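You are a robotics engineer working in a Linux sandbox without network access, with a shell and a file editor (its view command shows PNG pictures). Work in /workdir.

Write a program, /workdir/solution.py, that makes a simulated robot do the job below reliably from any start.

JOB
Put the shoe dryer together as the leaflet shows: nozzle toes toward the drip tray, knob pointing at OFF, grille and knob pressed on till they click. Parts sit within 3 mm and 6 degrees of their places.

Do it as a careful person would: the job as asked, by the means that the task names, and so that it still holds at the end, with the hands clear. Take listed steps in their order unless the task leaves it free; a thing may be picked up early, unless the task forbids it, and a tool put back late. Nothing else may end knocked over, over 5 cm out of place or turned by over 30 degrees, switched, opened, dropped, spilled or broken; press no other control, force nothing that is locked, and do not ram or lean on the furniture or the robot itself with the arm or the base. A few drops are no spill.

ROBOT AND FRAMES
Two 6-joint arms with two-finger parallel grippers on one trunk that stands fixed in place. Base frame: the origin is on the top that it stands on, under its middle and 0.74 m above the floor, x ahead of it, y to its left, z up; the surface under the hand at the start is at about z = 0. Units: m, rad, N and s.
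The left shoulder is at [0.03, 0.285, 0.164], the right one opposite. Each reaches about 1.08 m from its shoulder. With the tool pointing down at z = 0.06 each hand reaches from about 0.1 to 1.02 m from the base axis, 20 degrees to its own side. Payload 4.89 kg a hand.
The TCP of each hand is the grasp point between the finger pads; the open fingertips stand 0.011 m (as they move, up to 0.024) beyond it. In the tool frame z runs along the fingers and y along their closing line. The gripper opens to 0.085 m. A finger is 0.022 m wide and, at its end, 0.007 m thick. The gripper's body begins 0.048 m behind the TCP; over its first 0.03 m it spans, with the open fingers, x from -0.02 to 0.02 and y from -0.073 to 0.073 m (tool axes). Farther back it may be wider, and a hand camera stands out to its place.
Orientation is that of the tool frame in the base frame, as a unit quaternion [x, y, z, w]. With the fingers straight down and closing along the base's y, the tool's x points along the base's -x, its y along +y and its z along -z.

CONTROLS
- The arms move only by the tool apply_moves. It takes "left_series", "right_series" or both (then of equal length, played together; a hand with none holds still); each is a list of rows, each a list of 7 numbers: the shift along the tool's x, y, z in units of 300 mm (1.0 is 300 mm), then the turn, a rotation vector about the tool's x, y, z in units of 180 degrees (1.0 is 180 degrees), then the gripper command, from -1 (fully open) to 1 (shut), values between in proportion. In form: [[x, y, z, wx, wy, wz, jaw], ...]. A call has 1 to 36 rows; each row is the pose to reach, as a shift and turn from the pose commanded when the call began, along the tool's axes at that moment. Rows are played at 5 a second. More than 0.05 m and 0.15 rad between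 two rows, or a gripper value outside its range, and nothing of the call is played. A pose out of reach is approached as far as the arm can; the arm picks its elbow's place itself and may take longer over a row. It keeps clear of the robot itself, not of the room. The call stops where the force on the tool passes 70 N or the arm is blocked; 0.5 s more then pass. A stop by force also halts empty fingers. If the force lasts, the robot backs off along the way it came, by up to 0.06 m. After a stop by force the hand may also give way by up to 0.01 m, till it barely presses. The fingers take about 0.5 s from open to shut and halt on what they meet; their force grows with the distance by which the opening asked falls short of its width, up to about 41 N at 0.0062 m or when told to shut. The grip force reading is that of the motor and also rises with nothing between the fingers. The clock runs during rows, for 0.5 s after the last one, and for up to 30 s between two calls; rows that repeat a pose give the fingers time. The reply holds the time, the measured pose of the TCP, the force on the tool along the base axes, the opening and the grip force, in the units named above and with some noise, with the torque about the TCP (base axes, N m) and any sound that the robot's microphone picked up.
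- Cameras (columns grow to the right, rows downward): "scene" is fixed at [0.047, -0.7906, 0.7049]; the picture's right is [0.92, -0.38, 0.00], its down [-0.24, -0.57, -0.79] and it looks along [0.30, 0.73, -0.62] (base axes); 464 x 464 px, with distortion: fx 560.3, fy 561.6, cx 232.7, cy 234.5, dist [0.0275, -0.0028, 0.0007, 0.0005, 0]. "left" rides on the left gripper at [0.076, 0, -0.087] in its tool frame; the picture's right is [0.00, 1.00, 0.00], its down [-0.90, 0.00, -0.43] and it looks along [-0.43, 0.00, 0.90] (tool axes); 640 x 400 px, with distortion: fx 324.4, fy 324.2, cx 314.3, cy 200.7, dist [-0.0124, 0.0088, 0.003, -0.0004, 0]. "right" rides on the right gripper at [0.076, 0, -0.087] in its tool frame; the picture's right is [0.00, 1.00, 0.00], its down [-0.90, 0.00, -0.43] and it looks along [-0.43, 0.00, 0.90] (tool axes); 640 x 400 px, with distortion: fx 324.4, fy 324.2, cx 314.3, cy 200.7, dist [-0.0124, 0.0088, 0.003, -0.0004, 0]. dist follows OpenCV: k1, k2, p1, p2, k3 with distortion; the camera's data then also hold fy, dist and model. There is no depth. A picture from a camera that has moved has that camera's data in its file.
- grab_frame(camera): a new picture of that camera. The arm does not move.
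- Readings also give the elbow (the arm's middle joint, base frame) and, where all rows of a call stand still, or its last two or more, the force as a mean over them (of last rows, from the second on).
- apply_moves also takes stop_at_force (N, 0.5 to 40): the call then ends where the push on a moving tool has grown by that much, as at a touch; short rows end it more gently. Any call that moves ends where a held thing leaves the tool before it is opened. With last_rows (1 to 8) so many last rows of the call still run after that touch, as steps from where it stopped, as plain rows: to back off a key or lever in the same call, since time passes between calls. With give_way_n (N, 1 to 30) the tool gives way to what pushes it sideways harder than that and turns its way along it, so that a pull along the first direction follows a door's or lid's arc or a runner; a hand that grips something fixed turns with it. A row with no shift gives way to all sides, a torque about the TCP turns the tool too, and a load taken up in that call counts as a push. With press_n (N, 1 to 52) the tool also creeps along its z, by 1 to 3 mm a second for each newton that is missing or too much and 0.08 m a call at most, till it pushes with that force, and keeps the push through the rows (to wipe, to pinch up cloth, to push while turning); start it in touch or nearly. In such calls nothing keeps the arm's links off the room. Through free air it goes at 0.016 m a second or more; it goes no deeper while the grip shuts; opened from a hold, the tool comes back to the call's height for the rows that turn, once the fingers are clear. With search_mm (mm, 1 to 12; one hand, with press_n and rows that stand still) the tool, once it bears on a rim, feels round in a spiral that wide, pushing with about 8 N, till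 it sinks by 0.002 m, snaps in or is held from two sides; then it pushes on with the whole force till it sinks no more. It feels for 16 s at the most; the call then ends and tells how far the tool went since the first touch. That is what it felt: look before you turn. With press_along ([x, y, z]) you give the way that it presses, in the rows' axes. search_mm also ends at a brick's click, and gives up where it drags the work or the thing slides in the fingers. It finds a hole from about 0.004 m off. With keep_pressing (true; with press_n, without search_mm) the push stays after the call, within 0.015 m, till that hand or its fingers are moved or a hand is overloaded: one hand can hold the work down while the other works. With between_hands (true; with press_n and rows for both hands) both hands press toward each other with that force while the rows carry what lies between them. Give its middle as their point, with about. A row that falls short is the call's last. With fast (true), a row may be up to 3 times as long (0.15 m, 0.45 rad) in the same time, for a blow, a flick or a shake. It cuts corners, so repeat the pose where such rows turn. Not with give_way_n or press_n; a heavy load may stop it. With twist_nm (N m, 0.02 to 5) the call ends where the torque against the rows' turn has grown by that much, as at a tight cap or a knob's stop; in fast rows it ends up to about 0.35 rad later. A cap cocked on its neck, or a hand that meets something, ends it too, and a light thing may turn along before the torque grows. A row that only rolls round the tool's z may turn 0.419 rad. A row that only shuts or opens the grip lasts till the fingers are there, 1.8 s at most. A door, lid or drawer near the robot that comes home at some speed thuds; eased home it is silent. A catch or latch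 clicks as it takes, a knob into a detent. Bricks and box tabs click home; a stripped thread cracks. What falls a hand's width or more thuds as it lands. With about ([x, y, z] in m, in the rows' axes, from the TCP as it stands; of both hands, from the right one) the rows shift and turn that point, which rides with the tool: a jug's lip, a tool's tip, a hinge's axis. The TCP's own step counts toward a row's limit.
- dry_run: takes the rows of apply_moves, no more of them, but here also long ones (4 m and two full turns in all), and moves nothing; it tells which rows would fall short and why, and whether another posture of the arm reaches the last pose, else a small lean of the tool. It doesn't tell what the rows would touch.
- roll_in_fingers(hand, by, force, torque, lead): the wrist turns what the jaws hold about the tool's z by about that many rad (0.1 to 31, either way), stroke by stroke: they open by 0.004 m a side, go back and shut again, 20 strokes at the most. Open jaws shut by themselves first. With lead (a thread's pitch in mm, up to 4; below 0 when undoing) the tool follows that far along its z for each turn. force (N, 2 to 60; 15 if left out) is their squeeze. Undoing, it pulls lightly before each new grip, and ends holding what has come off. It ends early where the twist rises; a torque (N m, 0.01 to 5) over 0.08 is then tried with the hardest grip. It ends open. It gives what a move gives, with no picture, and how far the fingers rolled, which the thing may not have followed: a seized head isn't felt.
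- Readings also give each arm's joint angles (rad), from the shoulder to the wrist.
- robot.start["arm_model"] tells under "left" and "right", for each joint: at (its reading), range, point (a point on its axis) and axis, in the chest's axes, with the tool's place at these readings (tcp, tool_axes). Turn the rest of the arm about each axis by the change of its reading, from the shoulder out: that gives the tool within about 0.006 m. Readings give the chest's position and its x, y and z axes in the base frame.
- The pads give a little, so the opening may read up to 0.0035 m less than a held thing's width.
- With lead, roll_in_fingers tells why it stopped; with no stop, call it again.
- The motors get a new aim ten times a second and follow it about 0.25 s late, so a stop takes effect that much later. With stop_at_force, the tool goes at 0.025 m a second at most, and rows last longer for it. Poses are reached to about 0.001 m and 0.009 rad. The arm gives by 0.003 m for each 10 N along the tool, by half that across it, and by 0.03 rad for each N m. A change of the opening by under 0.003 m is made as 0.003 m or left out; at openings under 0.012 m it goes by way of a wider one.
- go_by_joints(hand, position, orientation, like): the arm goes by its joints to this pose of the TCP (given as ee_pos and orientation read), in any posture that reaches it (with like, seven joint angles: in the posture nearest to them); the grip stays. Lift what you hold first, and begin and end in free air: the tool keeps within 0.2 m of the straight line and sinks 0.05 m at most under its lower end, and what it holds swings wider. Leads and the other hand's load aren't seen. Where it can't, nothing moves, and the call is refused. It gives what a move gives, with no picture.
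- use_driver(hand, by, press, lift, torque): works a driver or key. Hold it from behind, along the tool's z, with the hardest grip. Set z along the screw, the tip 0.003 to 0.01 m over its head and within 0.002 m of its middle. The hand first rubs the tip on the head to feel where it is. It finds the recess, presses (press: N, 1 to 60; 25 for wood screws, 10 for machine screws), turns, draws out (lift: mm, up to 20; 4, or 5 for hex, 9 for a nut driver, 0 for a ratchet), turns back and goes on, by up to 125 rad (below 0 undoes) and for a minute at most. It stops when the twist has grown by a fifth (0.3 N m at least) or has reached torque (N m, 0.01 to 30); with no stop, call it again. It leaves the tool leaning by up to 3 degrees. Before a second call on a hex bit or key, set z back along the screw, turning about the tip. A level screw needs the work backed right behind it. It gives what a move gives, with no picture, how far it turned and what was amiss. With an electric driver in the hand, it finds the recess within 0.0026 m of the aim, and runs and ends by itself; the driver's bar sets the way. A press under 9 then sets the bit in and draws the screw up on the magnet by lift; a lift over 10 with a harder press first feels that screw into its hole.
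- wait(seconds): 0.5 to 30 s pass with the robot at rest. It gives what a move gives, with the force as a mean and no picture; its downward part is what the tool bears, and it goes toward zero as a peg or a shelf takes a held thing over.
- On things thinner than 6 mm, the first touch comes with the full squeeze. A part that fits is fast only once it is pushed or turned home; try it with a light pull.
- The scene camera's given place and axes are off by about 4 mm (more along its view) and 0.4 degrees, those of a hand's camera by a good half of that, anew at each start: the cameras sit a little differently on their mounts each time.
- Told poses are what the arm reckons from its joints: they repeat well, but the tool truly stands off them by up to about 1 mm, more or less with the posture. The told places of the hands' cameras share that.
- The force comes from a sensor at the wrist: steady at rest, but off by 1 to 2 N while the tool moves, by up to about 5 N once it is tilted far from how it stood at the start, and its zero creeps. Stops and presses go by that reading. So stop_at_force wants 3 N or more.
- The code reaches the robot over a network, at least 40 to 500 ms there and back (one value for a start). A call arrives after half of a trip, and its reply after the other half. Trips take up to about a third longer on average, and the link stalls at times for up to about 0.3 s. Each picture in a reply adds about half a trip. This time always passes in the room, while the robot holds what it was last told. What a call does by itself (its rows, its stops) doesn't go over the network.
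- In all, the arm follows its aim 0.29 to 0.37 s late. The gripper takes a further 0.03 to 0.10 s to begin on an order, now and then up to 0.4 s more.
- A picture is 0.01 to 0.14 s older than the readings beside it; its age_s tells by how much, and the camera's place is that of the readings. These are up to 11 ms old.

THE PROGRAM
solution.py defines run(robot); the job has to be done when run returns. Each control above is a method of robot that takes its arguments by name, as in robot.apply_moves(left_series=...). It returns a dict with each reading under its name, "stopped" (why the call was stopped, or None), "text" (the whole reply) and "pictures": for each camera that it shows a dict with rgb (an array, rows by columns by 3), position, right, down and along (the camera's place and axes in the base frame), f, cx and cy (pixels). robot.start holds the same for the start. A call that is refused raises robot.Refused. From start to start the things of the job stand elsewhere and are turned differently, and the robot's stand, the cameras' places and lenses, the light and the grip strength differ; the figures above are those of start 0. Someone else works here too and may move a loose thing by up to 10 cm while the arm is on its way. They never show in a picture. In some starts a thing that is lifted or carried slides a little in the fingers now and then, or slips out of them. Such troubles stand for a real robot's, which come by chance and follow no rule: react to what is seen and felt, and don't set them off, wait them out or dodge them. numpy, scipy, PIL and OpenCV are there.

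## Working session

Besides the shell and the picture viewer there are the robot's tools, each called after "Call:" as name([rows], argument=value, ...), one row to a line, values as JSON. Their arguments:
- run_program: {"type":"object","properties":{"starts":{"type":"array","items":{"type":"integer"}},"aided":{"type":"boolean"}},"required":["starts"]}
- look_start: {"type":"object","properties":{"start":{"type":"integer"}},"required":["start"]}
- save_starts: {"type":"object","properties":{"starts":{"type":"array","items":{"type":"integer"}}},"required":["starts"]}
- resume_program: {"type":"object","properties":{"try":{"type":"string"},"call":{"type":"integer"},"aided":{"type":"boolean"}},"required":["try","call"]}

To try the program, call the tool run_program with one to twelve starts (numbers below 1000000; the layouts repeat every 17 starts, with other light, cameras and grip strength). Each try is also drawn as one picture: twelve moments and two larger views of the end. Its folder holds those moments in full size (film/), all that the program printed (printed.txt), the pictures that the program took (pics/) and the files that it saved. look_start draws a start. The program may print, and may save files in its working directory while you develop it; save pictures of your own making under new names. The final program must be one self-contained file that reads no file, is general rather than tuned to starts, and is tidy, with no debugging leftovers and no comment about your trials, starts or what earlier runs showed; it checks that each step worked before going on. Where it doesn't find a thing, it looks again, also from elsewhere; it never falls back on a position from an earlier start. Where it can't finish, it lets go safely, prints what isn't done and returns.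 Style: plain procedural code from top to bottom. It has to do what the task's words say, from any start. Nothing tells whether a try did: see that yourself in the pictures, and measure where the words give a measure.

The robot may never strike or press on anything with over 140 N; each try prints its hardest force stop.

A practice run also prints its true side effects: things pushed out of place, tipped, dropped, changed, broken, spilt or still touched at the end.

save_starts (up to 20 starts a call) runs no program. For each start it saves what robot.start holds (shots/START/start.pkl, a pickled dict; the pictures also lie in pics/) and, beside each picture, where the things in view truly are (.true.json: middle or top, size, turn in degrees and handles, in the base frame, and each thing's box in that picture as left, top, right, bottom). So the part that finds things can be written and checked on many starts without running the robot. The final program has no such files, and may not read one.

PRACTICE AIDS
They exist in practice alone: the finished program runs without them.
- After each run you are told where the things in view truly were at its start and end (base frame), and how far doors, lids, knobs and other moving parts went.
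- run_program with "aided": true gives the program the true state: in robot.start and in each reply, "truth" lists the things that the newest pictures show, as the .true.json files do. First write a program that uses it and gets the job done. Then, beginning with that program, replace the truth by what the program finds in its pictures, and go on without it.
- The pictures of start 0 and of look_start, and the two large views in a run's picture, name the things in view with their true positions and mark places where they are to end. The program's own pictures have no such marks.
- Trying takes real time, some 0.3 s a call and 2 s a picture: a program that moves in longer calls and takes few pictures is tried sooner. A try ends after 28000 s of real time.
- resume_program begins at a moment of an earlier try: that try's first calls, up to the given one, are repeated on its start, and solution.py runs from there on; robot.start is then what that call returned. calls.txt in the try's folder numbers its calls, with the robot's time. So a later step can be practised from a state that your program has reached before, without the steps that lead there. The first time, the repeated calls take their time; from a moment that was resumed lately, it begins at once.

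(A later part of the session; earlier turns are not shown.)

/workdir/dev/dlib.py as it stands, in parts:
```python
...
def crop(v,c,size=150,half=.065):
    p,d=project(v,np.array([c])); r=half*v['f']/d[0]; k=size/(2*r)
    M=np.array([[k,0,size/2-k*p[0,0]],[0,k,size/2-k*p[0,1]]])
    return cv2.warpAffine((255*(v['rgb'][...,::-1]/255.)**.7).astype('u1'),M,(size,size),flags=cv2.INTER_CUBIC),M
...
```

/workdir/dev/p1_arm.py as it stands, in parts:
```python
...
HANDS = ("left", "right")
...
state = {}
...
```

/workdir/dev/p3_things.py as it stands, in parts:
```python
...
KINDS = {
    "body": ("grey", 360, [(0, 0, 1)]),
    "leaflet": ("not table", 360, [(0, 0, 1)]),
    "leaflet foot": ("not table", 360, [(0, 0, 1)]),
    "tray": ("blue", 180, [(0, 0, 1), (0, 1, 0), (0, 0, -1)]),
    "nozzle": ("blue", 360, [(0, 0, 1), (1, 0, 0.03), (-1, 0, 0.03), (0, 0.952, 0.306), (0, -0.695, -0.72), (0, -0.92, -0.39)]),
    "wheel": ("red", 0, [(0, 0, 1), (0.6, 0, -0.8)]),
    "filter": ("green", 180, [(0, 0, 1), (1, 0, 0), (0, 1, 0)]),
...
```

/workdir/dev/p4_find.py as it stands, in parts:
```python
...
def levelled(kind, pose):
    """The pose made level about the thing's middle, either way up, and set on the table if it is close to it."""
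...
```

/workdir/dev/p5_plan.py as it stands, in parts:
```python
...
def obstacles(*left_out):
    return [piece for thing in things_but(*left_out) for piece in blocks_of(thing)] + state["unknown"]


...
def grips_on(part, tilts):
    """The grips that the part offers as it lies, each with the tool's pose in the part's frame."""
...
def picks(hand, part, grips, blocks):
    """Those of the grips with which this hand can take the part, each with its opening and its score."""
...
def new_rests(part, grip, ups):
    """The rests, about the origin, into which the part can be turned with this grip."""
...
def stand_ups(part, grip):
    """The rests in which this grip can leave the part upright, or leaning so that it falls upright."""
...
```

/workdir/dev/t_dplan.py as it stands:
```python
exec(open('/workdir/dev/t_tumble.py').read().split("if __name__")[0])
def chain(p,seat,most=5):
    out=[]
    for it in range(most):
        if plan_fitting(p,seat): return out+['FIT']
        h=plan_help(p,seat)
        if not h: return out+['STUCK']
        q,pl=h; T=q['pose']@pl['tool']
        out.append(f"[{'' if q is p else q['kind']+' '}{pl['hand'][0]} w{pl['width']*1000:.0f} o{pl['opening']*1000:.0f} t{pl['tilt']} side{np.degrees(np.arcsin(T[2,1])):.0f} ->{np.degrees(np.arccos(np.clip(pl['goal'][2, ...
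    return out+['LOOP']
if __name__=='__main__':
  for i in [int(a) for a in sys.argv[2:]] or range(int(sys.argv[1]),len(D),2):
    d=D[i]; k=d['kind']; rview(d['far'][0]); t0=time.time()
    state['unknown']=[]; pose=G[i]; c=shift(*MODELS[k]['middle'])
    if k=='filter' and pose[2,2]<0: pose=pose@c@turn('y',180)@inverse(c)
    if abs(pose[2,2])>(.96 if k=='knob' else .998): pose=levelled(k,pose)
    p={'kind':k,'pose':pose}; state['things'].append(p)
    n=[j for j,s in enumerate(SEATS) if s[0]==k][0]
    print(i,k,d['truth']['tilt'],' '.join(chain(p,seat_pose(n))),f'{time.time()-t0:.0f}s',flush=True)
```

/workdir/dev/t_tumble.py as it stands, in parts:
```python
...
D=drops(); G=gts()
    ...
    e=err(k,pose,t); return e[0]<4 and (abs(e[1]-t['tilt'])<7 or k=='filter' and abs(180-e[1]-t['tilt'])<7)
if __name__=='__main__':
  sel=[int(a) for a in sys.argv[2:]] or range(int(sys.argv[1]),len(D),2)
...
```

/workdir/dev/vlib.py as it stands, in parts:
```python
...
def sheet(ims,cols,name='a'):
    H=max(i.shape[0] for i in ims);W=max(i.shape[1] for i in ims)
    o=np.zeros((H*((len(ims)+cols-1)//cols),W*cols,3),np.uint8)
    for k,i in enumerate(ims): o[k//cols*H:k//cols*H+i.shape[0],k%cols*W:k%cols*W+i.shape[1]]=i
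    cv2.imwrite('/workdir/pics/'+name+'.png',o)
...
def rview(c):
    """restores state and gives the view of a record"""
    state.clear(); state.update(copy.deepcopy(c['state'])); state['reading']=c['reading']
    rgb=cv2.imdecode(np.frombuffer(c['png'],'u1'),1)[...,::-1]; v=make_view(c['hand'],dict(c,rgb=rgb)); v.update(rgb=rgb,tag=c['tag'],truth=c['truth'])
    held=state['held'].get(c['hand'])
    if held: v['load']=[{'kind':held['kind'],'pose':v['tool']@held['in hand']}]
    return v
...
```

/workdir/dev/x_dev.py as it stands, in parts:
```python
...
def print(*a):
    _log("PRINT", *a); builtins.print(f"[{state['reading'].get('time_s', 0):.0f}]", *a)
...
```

```bash
cd /workdir; export OMP_NUM_THREADS=1 OPENBLAS_NUM_THREADS=1; sed -i 's/(0.6, 0, -0.8)/(0.48, 0, -0.88)/' dev/p3_things.py; (timeout 570 python3 dev/t_dplan.py 0 > /tmp/a.txt 2>&1 & timeout 570 python3 dev/t_dplan.py 1 > /tmp/b.txt 2>&1; wait); cat /tmp/a.txt /tmp/b.txt | wc -l; cat /tmp/a.txt /tmp/b.txt | sort -n | grep -v "^[0-9]* [a-z]* 0 FIT" | grep -v "\(tube 90\|nozzle 88\|nozzle 114\|nozzle 136\) \[[^]]*\] FIT" | cut -c1-200
```

```text
105
3 tube 90 [nozzle r w41 o65 t15 side0 ->0] STUCK 1s
6 nozzle 114 STUCK 0s
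7 tube 73 [l w52 o76 t-30 side14 ->0] FIT 1s
10 nozzle 136 [r w36 o60 t-15 side0 ->136] [l w36 o60 t-55 side-0 ->20] FIT 1s
12 knob 180 [l w31 o55 t0 side-0 ->180] [r w31 o55 t0 side-0 ->180] [r w31 o55 t0 side0 ->180] [r w31 o55 t0 side0 ->180] [r w31 o55 t0 side0 ->180] LOOP 180s
15 tray 17 [r w3 o27 t0 side1 ->0] FIT 1s
17 tube 90 STUCK 0s
18 tube 76 [r w52 o76 t-30 side2 ->0] FIT 1s
20 nozzle 114 STUCK 0s
21 nozzle 104 [r w52 o76 t15 side40 ->88] [l w52 o76 t-30 side-0 ->8] FIT 1s
22 filter 0 [tube r w52 o76 t-15 side0 ->0] FIT 1s
23 knob 0 [l w31 o55 t15 side-0 ->0] FIT 1s
26 tray 0 [r w3 o27 t15 side-4 ->0] FIT 1s
30 nozzle 136 [l w36 o60 t-45 side1 ->136] [r w39 o63 t64 side0 ->15] FIT 1s
34 knob 180 [l w31 o55 t0 side0 ->180] [r w31 o55 t0 side-0 ->180] [l w31 o55 t15 side0 ->180] [r w31 o55 t0 side-0 ->180] [l w31 o55 t15 side0 ->180] LOOP 159s
35 grille 169 [r w82 o85 t15 side1 ->157] [r w82 o85 t55 side0 ->60] FIT 2s
36 tray 180 [l w45 o69 t30 side-0 ->180] [l w45 o69 t15 side0 ->180] [l w45 o69 t15 side0 ->180] [l w45 o69 t15 side0 ->180] [l w45 o69 t15 side0 ->180] LOOP 27s
38 tube 90 [nozzle r w41 o65 t0 side0 ->0] STUCK 1s
42 nozzle 136 [r w36 o60 t0 side-1 ->136] [l w36 o60 t-55 side-0 ->20] FIT 2s
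43 nozzle 123 [l w52 o76 t0 side30 ->88] [l w52 o76 t0 side0 ->20] FIT 1s
44 tube 90 [l w52 o76 t30 side1 ->90] [r w52 o76 t64 side0 ->0] FIT 2s
45 tube 90 STUCK 0s
47 tube 59 [l w52 o76 t-30 side2 ->0] FIT 1s
50 nozzle 136 [tube l w36 o60 t15 side-0 ->0] [l w36 o60 t0 side-2 ->136] [l w36 o60 t-55 side0 ->20] FIT 2s
51 filter 90 [r w54 o64 t-15 side1 ->90] [r w70 o85 t45 side0 ->0] FIT 3s
52 filter 90 [r w70 o85 t15 side-0 ->90] [r w70 o85 t45 side0 ->0] FIT 5s
53 filter 90 [r w14 o25 t-15 side2 ->0] FIT 0s
54 wheel 45 [r w16 o40 t-15 side-5 ->0] FIT 1s
55 knob 0 [r w31 o55 t0 side0 ->0] FIT 1s
57 grille 16 [l w18 o42 t0 side0 ->0] FIT 2s
59 tube 90 [r w36 o60 t0 side-6 ->90] [l w36 o60 t-45 side0 ->0] FIT 2s
61 nozzle 0 [r w52 o76 t55 side0 ->0] FIT 0s
63 tube 90 [r w36 o60 t-15 side1 ->90] [r w36 o60 t45 side0 ->0] FIT 1s
65 nozzle 136 [l w52 o76 t45 side44 ->88] [r w52 o76 t0 side-0 ->20] FIT 1s
66 nozzle 88 STUCK 0s
69 tube 90 [r w52 o76 t-15 side-5 ->90] [r w52 o76 t30 side-0 ->15] FIT 2s
70 tube 118 [r w52 o76 t-55 side-3 ->8] FIT 1s
72 nozzle 73 [r w39 o63 t-30 side6 ->8] FIT 1s
73 nozzle 73 [l w41 o65 t30 side-6 ->8] FIT 1s
76 tube 90 [l w36 o60 t15 side-1 ->90] [r w36 o60 t45 side0 ->8] FIT 2s
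79 nozzle 0 [nozzle r w41 o65 t15 side-0 ->0] [r w52 o76 t55 side0 ->0] FIT 2s
80 nozzle 88 [tube l w52 o76 t15 side0 ->0] STUCK 1s
81 wheel 23 [l w16 o40 t-15 side-2 ->0] FIT 1s
84 knob 180 [l w31 o55 t0 side-0 ->180] [r w31 o55 t0 side0 ->180] [r w31 o55 t0 side-0 ->180] [r w31 o55 t0 side-0 ->180] [r w31 o55 t0 side-0 ->180] LOOP 161s
85 grille 48 [l w18 o42 t-30 side1 ->0] FIT 1s
87 tray 3 FIT 0s
90 tube 90 STUCK 0s
91 nozzle 88 STUCK 0s
93 filter 90 [r w54 o78 t0 side-1 ->90] [r w70 o85 t45 side0 ->0] FIT 2s
95 knob 0 [nozzle r w41 o65 t15 side-0 ->0] FIT 1s
99 tube 92 [r w52 o76 t-45 side1 ->0] FIT 1s
103 nozzle 119 [r w36 o60 t-15 side-32 ->113] [l w39 o63 t55 side0 ->8] FIT 2s
104 nozzle 68 [r w39 o63 t0 side-3 ->15] FIT 0s
```

```bash
cd /workdir; export OMP_NUM_THREADS=1 OPENBLAS_NUM_THREADS=1; cat > dev/t2.py <<'E'
exec(open('/workdir/dev/t_tumble.py').read().split("if __name__")[0])
ims=[]
for i in [3,6,17,20,38,45,66,80,90,91]:
    d=D[i]; v=rview(d['near'][0] if d['near'] else d['far'][0]); im=crop(v,d['truth']['centre'],240,.13)[0]; cv2.putText(im,f"{i} {np.round(d['truth']['centre'][:2],2)}",(3,14),0,.45,(0,255,255),1); ims.append(im)
sheet(ims,5)
for i in (12,36):
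    d=D[i]; k=d['kind']; rview(d['far'][0]); state['unknown']=[]; p={'kind':k,'pose':levelled(k,G[i])}; state['things'].append(p)
    g=grips_on(p,(0,15,-15,30,-30,45,-45,55,-55,64,-64,72,-72)); print(k,len(g),sorted({x['tilt'] for x in g}))
    for h in HANDS:
        P=picks(h,p,g,obstacles(p)); print(h,sorted({x['tilt'] for x in P}),'side',sorted({x['tilt'] for x in P if new_rests(p,x,KINDS[k][2][1:2])}),'up',sorted({x['tilt'] for x in P if stand_ups(p,x)}))
E
python3 dev/t2.py
```

```text
knob 384 [-55, -45, -30, -15, 0, 15, 30, 45, 55]
left [-30, -15, 0, 15, 30] side [-30, -15, 15, 30] up []
right [-45, -30, -15, 15, 30, 45] side [-45, -30, -15, 15, 30, 45] up []
tray 78 [-55, -45, -30, -15, 0, 15, 30, 45, 55]
left [-45, -30, -15, 0, 15, 30, 45, 55] side [] up []
right [-45, -30, -15, 0, 15, 30, 45, 55] side [] up []
```

View /workdir/pics/a.png

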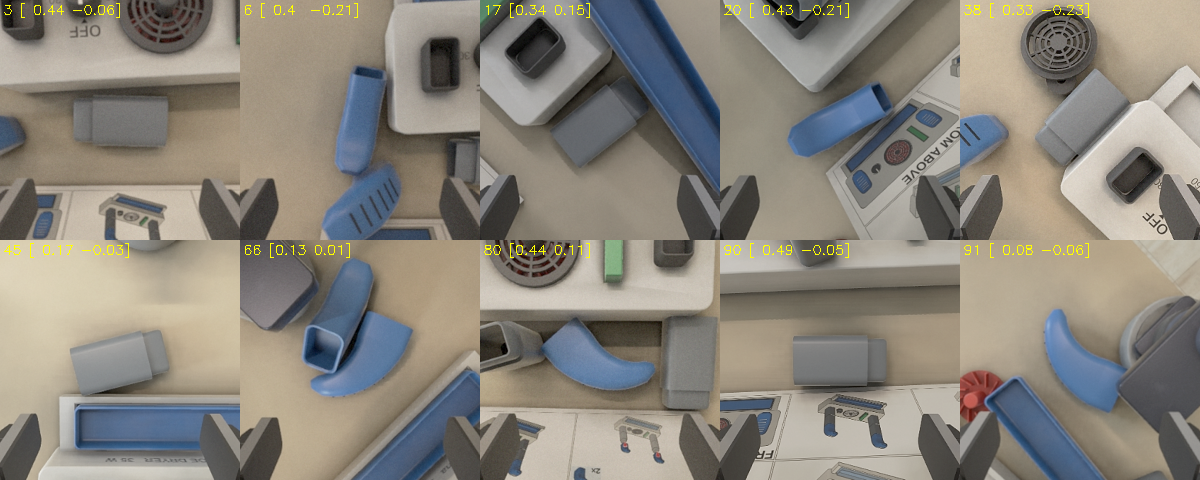

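```bash
cd /workdir; wc -l dev/p*.py; cat dev/build.sh; cat dev/p5_plan.py
```

```text
   372 dev/p1_arm.py
   266 dev/p2_fit.py
    97 dev/p3_things.py
   336 dev/p4_find.py
   333 dev/p5_plan.py
   209 dev/p6_look.py
   500 dev/p7_job.py
  2113 total
#!/bin/bash
# build.sh [dev]
cd /workdir
cat dev/p[1-7]_*.py > solution.py
if [ "$1" != "" ]; then cat dev/x_dev.py >> solution.py; fi
for f in "${@:2}"; do cat $f >> solution.py; done
python3 -c "import ast;ast.parse(open('/workdir/solution.py').read())" && wc -l solution.py

# ---------------------------------------------------------------- planning grips

# Rounded prisms (x, y, half x, half y, low, high, rounding) that wrap each kind of thing.
BULK = {
    "body": [(0, 0, 0.16, 0.06, 0, 0.06, 0.012), (0, -0.086, 0.148, 0.034, 0, 0.014, 0), (0.07, -0.01, 0.003, 0.003, 0, 0.07, 0.003)]
    + [(0, y, 0.148, 0.003, 0, 0.025, 0) for y in (-0.117, -0.063)] + [(x, -0.09, 0.008, 0.03, 0, 0.025, 0) for x in (0.14, -0.14)]
    + [(x, 0, 0.015, 0.023, 0, 0.08, 0.006) for x in (0.12, -0.12)],
    "leaflet": [(0, 0, 0.21, 0.097, 0, 0.012, 0), (0, 0.047, 0.21, 0.05, 0, 0.16, 0)],
    "filter": [(0, 0, 0.007, 0.035, 0, 0.054, 0)],
    "wheel": [(0, 0, 0.032, 0.032, 0, 0.014, 0.032), (0, 0, 0.008, 0.008, 0.01, 0.027, 0.008)],
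    "knob": [(0, 0, 0.016, 0.016, 0, 0.021, 0.016)],
    "grille": [(0, 0, 0.041, 0.041, 0, 0.01, 0.041), (0, 0, 0.009, 0.009, 0.006, 0.024, 0.009)],
    "tray": [(0, 0, 0.13, 0.0225, 0, 0.022, 0.003)],
    "tube": [(0, 0, 0.018, 0.026, 0, 0.095, 0.009)],
    "nozzle": [(0, -0.001, 0.02, 0.027, 0, 0.07, 0.009), (0, -0.024, 0.021, 0.03, 0.058, 0.099, 0.009)],
}
ACROSS, ALONG, ENDS = [(1, 0, 0), (-1, 0, 0)], [(0, 1, 0), (0, -1, 0)], [(0, 0, 1), (0, 0, -1)]
AROUND = [(np.cos(angle), np.sin(angle), 0) for angle in np.radians(np.arange(0, 360, 15))]

# Where the fingers can take a part: the point, the closing lines, the width there, how far the fingertips go
# past the point, how low in the part's frame they may go (if it sets a limit), and how well the grip serves to fit it.
PINCHES = {
    "filter": [((0, 0, 0.048), ACROSS, 0.014, 0.007, 0, 1), ((0, 0, 0.034), ALONG, 0.0695, 0.005, 0, 0),
               ((0, 0, 0.027), ENDS, 0.0535, 0.005, 0, 0)] + [((0, y, 0.04), ACROSS, 0.014, 0.006, 0, 0) for y in (0, 0.022, -0.022)],
    "wheel": [((0, 0, 0.022), AROUND, 0.016, 0.006, 0.015, 1), ((0, 0, 0.003), AROUND, 0.064, 0.008, 0, 0)],
    "knob": [((0, 0, 0.011), AROUND, 0.031, 0.007, 0, 1), ((0, 0, 0.009), AROUND, 0.031, 0.002, 0, 0)],
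    "grille": [((0, 0, 0.019), AROUND, 0.018, 0.005, 0.012, 1), ((0, 0, 0.0075), AROUND, 0.082, 0.007, 0, 0)],
    "tray": [((x, y, 0.018), [(0, way, 0)], 0.003, 0.0055, 0.005, float(x != 0))
             for x, way in ((0.05, -1), (-0.05, 1), (0, 1), (0, -1)) for y in (0.021, -0.021)]
    + [((x, 0, 0.012), ALONG, 0.045, 0.006, 0, 0) for x in (0.11, 0.05, 0, -0.05, -0.11)]
    + [((x, 0.015 * side, 0.01), ENDS, 0.021, 0.004, 0, 0) for x in (0.05, -0.05) for side in (1, -1)],
    "tube": [((0, 0, 0.062), ACROSS, 0.036, 0.012, 0, 1), ((0, 0, 0.062), ALONG, 0.052, 0.012, 0, 0.5)]
    + [((0, y, z), ACROSS, 0.036, depth, 0, 0) for z in (0.045, 0.018) for y, depth in ((0, 0.008), (0.012, 0.003), (-0.012, 0.003))]
    + [((0, 0, z), ALONG, 0.052, depth, 0, 0) for z in (0.045, 0.018) for depth in (0.008, 0.0)],
    "nozzle": [((0, -0.011, 0.064), ACROSS[:1], 0.041, 0.015, 0, 1), ((0, -0.011, 0.064), ACROSS[1:], 0.041, 0.015, 0, 0.1),
               ((0, -0.003, 0.042), ACROSS, 0.039, 0.006, 0, 0), ((0, 0, 0.014), ACROSS, 0.036, 0.004, 0, 0),
               ((0, 0, 0.02), ALONG, 0.052, 0.005, 0, 0), ((0, 0, 0.014), ALONG, 0.052, 0.0, 0, 0)],
}

# The greatest lean, in degrees, at which a part that is let go on the table falls upright.
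LEANS = {"filter": 0, "wheel": 60, "knob": 30, "grille": 60, "tray": 45, "tube": 15, "nozzle": 20}
RISE = 0.12
COLUMN = np.array([0, 0.012, 0.03, 0.055, 0.085, RISE])
CLUTTER = block(shift(), 1.0, 1.0, -0.1, 0.098)
HOME = {hand: np.array([-0.2 if hand == "right" else 0.0, -0.12, 1.62, 1.94, np.pi / 2, 0.0]) for hand in HANDS}
PARKS = np.array([(pan, lift, elbow, lift + elbow + 0.8, np.pi / 2, 0) for pan in (-0.7, 0, 0.3, 0.65, 1.0, 1.4)
                  for lift, elbow in ((-0.05, 1.2), (-0.4, 1.3), (0.3, 0.7))])


def blocks_of(thing, berth=0.002):
    blocks = [block(thing["pose"] @ shift(x, y), *size, berth) for x, y, *size in BULK[thing["kind"]]]
    if thing["kind"] == "leaflet":
        blocks.append(block(thing["pose"] @ LEAFLET_FACE, 0.21, 0.15, -0.008, 0, 0, berth + 0.003))
    return blocks


def things_but(*left_out):
    """The things that stand about, without the given ones and those in a hand."""
    return [thing for thing in state["things"] if not any(thing is one for one in (*left_out, *state["held"].values()))]


def obstacles(*left_out):
    return [piece for thing in things_but(*left_out) for piece in blocks_of(thing)] + state["unknown"]


def part_balls(kind, pose):
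    """Balls (x, y, z, radius) that fill a part at this pose."""
    balls = []
    for x, y, half_x, half_y, low, high, rounding in BULK[kind]:
        half = np.array([half_x, half_y, (high - low) / 2])
        radius = max(half.min(), 0.008)
        rows = [np.linspace(-1, 1, int(np.ceil(size / radius * 0.9))) * (size - radius) if size > radius * 1.12 else [0] for size in half]
        points = np.stack(np.meshgrid(*rows), -1).reshape(-1, 3) + [x, y, (low + high) / 2]
        points = points[block_distance(block(shift(x, y), half_x, half_y, -1, 1, rounding), points) < -0.5 * radius]
        balls.append(np.c_[carry(pose, points), np.full(len(points), 1.15 * radius)])
    return np.concatenate(balls)


def load_balls(hand):
    part = state["held"].get(hand)
    return part_balls(part["kind"], part["in hand"]) if part else None


def grips_on(part, tilts):
    """The grips that the part offers as it lies, each with the tool's pose in the part's frame."""
    pose, grips = part["pose"], []
    for point, lines, width, depth, lowest, merit in PINCHES[part["kind"]]:
        site, balls = carry(pose, point), hand_balls(min(width + 0.011, FULL_OPEN))
        balls = balls[balls[:, 3] > (0.012 if lowest else 0)]
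        floors = [(UP, site[2] - 0.002)] + [(pose[:3, 2], point[2] - lowest)] * (lowest > 0)
        for line in np.array(lines) @ pose[:3, :3].T:
            if abs(line[2]) > (0.3 if lines is AROUND else 0.72):
                continue
            frame = shift(*site)
            frame[:3, 2] = -pose[:3, 2] if is_upright(pose) else unit(line * line[2] - UP)
            frame[:3, :2] = np.c_[np.cross(line, frame[:3, 2]), line]
            for tilt in tilts:
                tool, reach = frame @ turn("y", tilt), depth
                for normal, height in floors:
                    x, y, z = normal @ tool[:3, :3]
                    reach = min(reach, (height - 0.011 * abs(x) - (width / 2 + 0.016) * abs(y)) / -z if z < -0.2 else -1)
                tool = tool @ shift(z=reach - tip_reach(width))
                if reach > -0.005 and (model_distance(part["kind"], pose, carry(tool, balls[:, :3])) > balls[:, 3] - 0.002).all():
                    grips.append({"tool": inverse(pose) @ tool, "width": width, "tilt": tilt,
                                  "merit": merit * (tilt == 0 and is_upright(pose))})
    return grips


def above(tools, height):
    """Tool poses so far back along their way down, whose last stretch leans sideways as the fingers do."""
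    tools = np.array(tools)
    tools[..., :3, 3] += height * UP - np.clip(height, 0, 0.03) * tools[..., :3, 1] * tools[..., 2:3, 1]
    return tools


def column_joints(hand, tools, heights=COLUMN):
    """Joint angles for each tool pose at each of the heights above it."""
    lifted = np.stack([above(np.reshape(tools, (-1, 4, 4)), height) for height in heights], 1)
    return joints_for(hand, lifted).reshape(len(lifted), len(heights), 6)


def parks_for(hand):
    """The postures in which the arm can wait, with its balls in each."""
    parks = np.r_[HOME[hand][None], PARKS]
    parks = parks[clearance(hand, parks, obstacles() + [CLUTTER], FULL_OPEN) > 0.004]
    return [(joints, whole_arm(hand, joints)) for joints in parks]


def arm_gap(hand, joints, other_arm, loads=None):
    """For each row of joint angles, the gap that this arm and its load leave to the balls of the other arm."""
    tools, links = arm_shape(hand, joints)
    grip = hand_balls(FULL_OPEN)
    grip = grip[grip[:, 3] > 0.009]
    points = np.concatenate([links, grip[:, :3] @ np.swapaxes(tools[:, :3, :3], 1, 2) + tools[:, None, :3, 3]], 1)
    gaps = ball_distance(points, np.r_[LINK_RADII + 0.006, grip[:, 3] + 0.003], other_arm) - 0.021
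    return gaps if loads is None else np.minimum(gaps, ball_distance(loads[..., :3], loads[0, :, 3], other_arm) - 0.008)


def column_room(hand, tools, opening, blocks, kind, poses):
    """For each tool pose, the room that is left on the way straight up from it, the other arm making way.

    The hand lifts a part of the given kind from the pose that goes with that tool pose.
    """
    joints = column_joints(hand, tools)
    room = np.where(np.abs(np.diff(joints, axis=1)).max((1, 2)) < 0.5, 1.0, -1.0)
    for balked in state["balks"][hand]:
        room[np.abs((np.array(tools) - balked) * [1, 1, 1, 25]).max((1, 2)) < 0.5] = -1.0
    for level in range(len(COLUMN)):
        good = room > 0
        room[good] = np.minimum(room[good], clearance(hand, joints[good, level], blocks, opening))
    good = np.flatnonzero(room > 0)
    if len(good):
        rows, balls = joints[good][:, 1::2].reshape(-1, 6), part_balls(kind, np.eye(4))
        loads = np.array([np.c_[carry(poses[k], balls[:, :3]) + height * UP, balls[:, 3]] for k in good for height in COLUMN[1::2]])
        own = arm_shape(hand, rows)[1][:, SHOULDER_BALLS]
        own = np.concatenate([own, np.broadcast_to(LINK_RADII[SHOULDER_BALLS, None], own.shape[:2] + (1,))], 2)
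        own = (ball_distance(loads[..., :3], balls[:, 3], own) - 0.008).reshape(-1, 3).min(1)
        gaps = [arm_gap(hand, rows, parked, loads).reshape(-1, 3).min(1) for _, parked in parks_for(OTHER[hand])]
        room[good] = np.min([room[good], own, np.max(gaps, 0) - 0.004], 0)
    return room


def picks(hand, part, grips, blocks):
    """Those of the grips with which this hand can take the part, each with its opening and its score."""
    usable = []
    for width in {grip["width"] for grip in grips}:
        waiting = [grip for grip in grips if grip["width"] == width]
        for spare in (0.024, 0.011):
            if waiting:
                opening = min(width + spare, FULL_OPEN)
                cost = 0.45 * (width + 0.024 - opening)
                tools = [part["pose"] @ grip["tool"] for grip in waiting]
                room = column_room(hand, tools, opening, blocks, part["kind"], [part["pose"]] * len(tools))
                usable += [dict(grip, hand=hand, opening=opening, score=min(left, 0.012) - cost)
                           for grip, left in zip(waiting, room) if left > 0.001]
                waiting = [grip for grip, left in zip(waiting, room) if left <= 0.001]
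    return usable


def turned_alike(kind, pose):
    """The poses in which a part sits as it does in the given one."""
    period = 360 if kind == "knob" else KINDS[kind][1] or 30
    return [pose @ turn("z", angle) for angle in range(0, 360, period)]


def awkwardness(hand, tools):
    """A small cost for far reaches, reaches across and a twisted wrist."""
    joints = joints_for(hand, tools)
    return 0.001 * (np.abs(joints[:, 5]) + np.abs(joints[:, 0]) + 2 * np.abs(joints[:, 2] - 1.9))


def plan_fitting(part, seat):
    """The best way to take the part from above and bring it to its seat with the same grip, or None."""
    grips = [grip for grip in grips_on(part, [0]) if grip["merit"]]
    under = [state["body"]] + [thing for thing in state["things"] if thing.get("seat") is not None and thing["kind"] != "nozzle"
                               and np.linalg.norm(thing["pose"][:2, 3] - seat[:2, 3]) < 0.02]
    at_seat = np.linalg.norm(part["pose"][:2, 3] - seat[:2, 3]) < 0.006 and part["pose"][2, 3] > 0.008
    plans = []
    for hand in HANDS:
        usable = picks(hand, part, grips, obstacles(part, *under * int(at_seat)))
        options = [dict(grip, goal=goal) for grip in usable for goal in turned_alike(part["kind"], seat)
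                   if part["kind"] != "tray" or (inverse(seat) @ goal @ grip["tool"])[1, 3] < 0]
        for width in {option["width"] for option in options}:
            group = [option for option in options if option["width"] == width]
            ends = np.array([option["goal"] @ option["tool"] for option in group])
            _, first, same = np.unique(np.round(ends.reshape(-1, 16), 1) + 0, axis=0, return_index=True, return_inverse=True)
            room = column_room(hand, ends[first], width + 0.012, obstacles(part, *under), part["kind"],
                               [group[k]["goal"] for k in first])[same.ravel()]
            costs = awkwardness(hand, ends) + awkwardness(hand, [part["pose"] @ option["tool"] for option in group])
            plans += [dict(option, score=option["score"] + min(left, 0.015) + 0.012 * option["merit"] - cost)
                      for option, left, cost in zip(group, room, costs) if left > 0.001]
    return max(plans, key=lambda plan: plan["score"], default=None)


def free_spots(part):
    """Places on the table with room around them, the best first, each with its distance from the nearest thing."""
    grid = np.mgrid[0.12:state["far wall"] - 0.1:0.03, 0.08 - state["right edge"]:state["left wall"] - 0.1:0.03]
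    spots = np.c_[grid.reshape(2, -1).T, np.zeros(grid[0].size)]
    room = np.min([block_distance(piece, spots + [0, 0, z]) for piece in FIXTURES + obstacles(part) for z in (0.005, 0.06)], 0)
    size = np.linalg.norm(MODELS[part["kind"]]["half"][:2])
    from_arms = np.linalg.norm(np.abs(spots[:, :2]) - ARM_ROOT[:2], axis=1)
    scores = np.minimum(room, size + 0.05) + 0.3 * np.minimum(from_arms, 0.32) - 0.06 * np.linalg.norm(spots - middle(part), axis=1)
    chosen = []
    for k in np.argsort(-scores):
        if room[k] > min(size, 0.04) + 0.008 and all(np.linalg.norm(spots[k] - spot) > 0.05 for spot in chosen):
            chosen.append(spots[k])
    return chosen[:14]


def new_rests(part, grip, ups):
    """The rests, about the origin, into which the part can be turned with this grip."""
    kind, rests = part["kind"], []
    aside = unit(np.cross(grip["tool"][:3, 1], UP))
    for up in ups:
        if not KINDS[kind][1]:
            up = (*aside[:2] * np.hypot(*up[:2]), up[2])
        for same in [up, (-up[0], -up[1], up[2])] if KINDS[kind][1] < 360 and abs(up[2]) < 1 else [up]:
            rest = resting(kind, same)
            tool = rest @ grip["tool"]
            if abs(tool[2, 1]) < 0.1 and tool[2, 2] < -0.25:
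                rests.append(rest)
    return rests


def stand_ups(part, grip):
    """The rests in which this grip can leave the part upright, or leaning so that it falls upright."""
    back = -unit(grip["tool"][:2, 2])
    leans = [np.radians(lean) for lean in (0, 8, 15, 20, 30, 45, 60) if lean <= LEANS[part["kind"]]]
    if part["pose"][2, 2] > 0.5 or abs(grip["tool"][2, 1]) > 0.1:
        leans = leans[:1]
    return [rest for lean in leans for rest in new_rests(part, grip, [(*back * np.sin(lean), np.cos(lean))])]


def landed(kind, pose):
    """Where a part comes to rest that is let go on the table at this pose."""
    if pose[2, 2] < np.cos(np.radians(LEANS[kind] + 1)):
        return pose
    corners = carry(pose, MODELS[kind]["corners"])
    pivot = shift(*corners[corners[:, 2] < corners[:, 2].min() + 0.0005].mean(0))
    fall = nudged(np.eye(4), np.r_[0, 0, 0, Rotation.align_vectors([UP], [pose[:3, 2]])[0].as_rotvec()])
    pose = pivot @ fall @ inverse(pivot) @ pose
    return shift(z=-pose[2, 3]) @ pose


def plan_setting_down(part, options, helps):
    """A free spot for the part, by one of the options (grips, each with a rest), such that helps() accepts its pose there."""
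    blocks, balls = obstacles(part), part_balls(part["kind"], np.eye(4))
    for spot in free_spots(part) if options else ():
        plans = []
        for option in options:
            goals = np.array([shift(*spot) @ turn("z", yaw) @ option["rest"] for yaw in range(0, 360, 30)])
            points = np.array([carry(goal, balls[:, :3]) for goal in goals])
            x, y = points[..., 0], points[..., 1]
            gaps = [x + 0.04, state["far wall"] - x, state["left wall"] - y, state["right edge"] + y]
            gaps = (np.min(gaps + [block_distance(piece, points) for piece in FIXTURES + blocks], 0) - balls[:, 3]).min(1)
            goals, gaps = goals[gaps > 0.008], gaps[gaps > 0.008]
            if len(goals):
                tools, opening = goals @ option["tool"], min(option["width"] + 0.016, FULL_OPEN)
                room = column_room(option["hand"], tools, opening, blocks, part["kind"], goals)
                plans += [dict(option, goal=goal, score=option["score"] + min(left, 0.012) + 0.3 * min(gap, 0.03) - cost)
                          for goal, left, gap, cost in zip(goals, room, gaps, awkwardness(option["hand"], tools)) if left > 0.001]
        for plan in sorted(plans, key=lambda plan: -plan["score"])[:9:3]:
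            if helps(landed(part["kind"], plan["goal"])):
                return plan
    return None


def plan_move(part, ups, helps):
    """A way to take the part and set it down in one of these rests (if none, upright), such that helps() accepts its new pose."""
    grips, options = grips_on(part, (0, 15, -15, 30, -30, 45, -45, 55, -55, 64, -64, 72, -72)), []
    for hand in HANDS:
        found = []
        for grip in picks(hand, part, grips, obstacles(part)):
            off_centre = np.linalg.norm((grip["tool"][:3, 3] - MODELS[part["kind"]]["middle"])[:2])
            for rest in new_rests(part, grip, ups) if ups else stand_ups(part, grip):
                slant = max(np.arccos(np.clip(-(pose @ grip["tool"])[2, 2], -1, 1)) for pose in (part["pose"], rest))
                lean = 0 if ups else np.degrees(np.arccos(min(rest[2, 2], 1))) / (LEANS[part["kind"]] + 1)
                cost = (0.012 * slant ** 3 + 0.012 * lean ** 2 + 0.03 * off_centre + 0.1 * grip["width"]
                        + 0.02 * abs((part["pose"] @ grip["tool"])[2, 1]))
                found.append(dict(grip, rest=rest, score=grip["score"] - cost))
        options += sorted(found, key=lambda option: -option["score"])[:8]
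    return plan_setting_down(part, options, helps)


def with_pose(part, pose, question):
    """The answer to the question, asked as if the part stood at this pose."""
    now, part["pose"] = part["pose"], pose
    try:
        return question()
    finally:
        part["pose"] = now


def plan_help(part, seat):
    """A part, and a move for it, after which the given part is easier to fit; or None."""
    def stand_up():
        return plan_move(part, (), lambda pose: with_pose(part, pose, lambda: plan_fitting(part, seat)))

    plan, ups = stand_up(), KINDS[part["kind"]][2][1:]
    if not plan and ups and not stands_on_table(part["pose"]):
        plan = (plan_move(part, ups, lambda pose: with_pose(part, pose, stand_up))
                or plan_move(part, ups, lambda pose: np.linalg.norm(pose[:2, 3] - part["pose"][:2, 3]) > 0.1))
    if plan:
        return part, plan
    loose = [thing for thing in things_but(part) if thing["kind"] in PINCHES and thing.get("seat") is None]
    gaps = [min(block_distance(piece, middle(part)) for piece in blocks_of(thing)) for thing in loose]
    for k in np.argsort(gaps)[:3]:
        near = loose[k]
        plan = gaps[k] < 0.14 and plan_move(near, (), lambda pose: np.linalg.norm(pose[:2, 3] - middle(part)[:2]) > 0.17)
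        if plan:
            return near, plan
    return None
```

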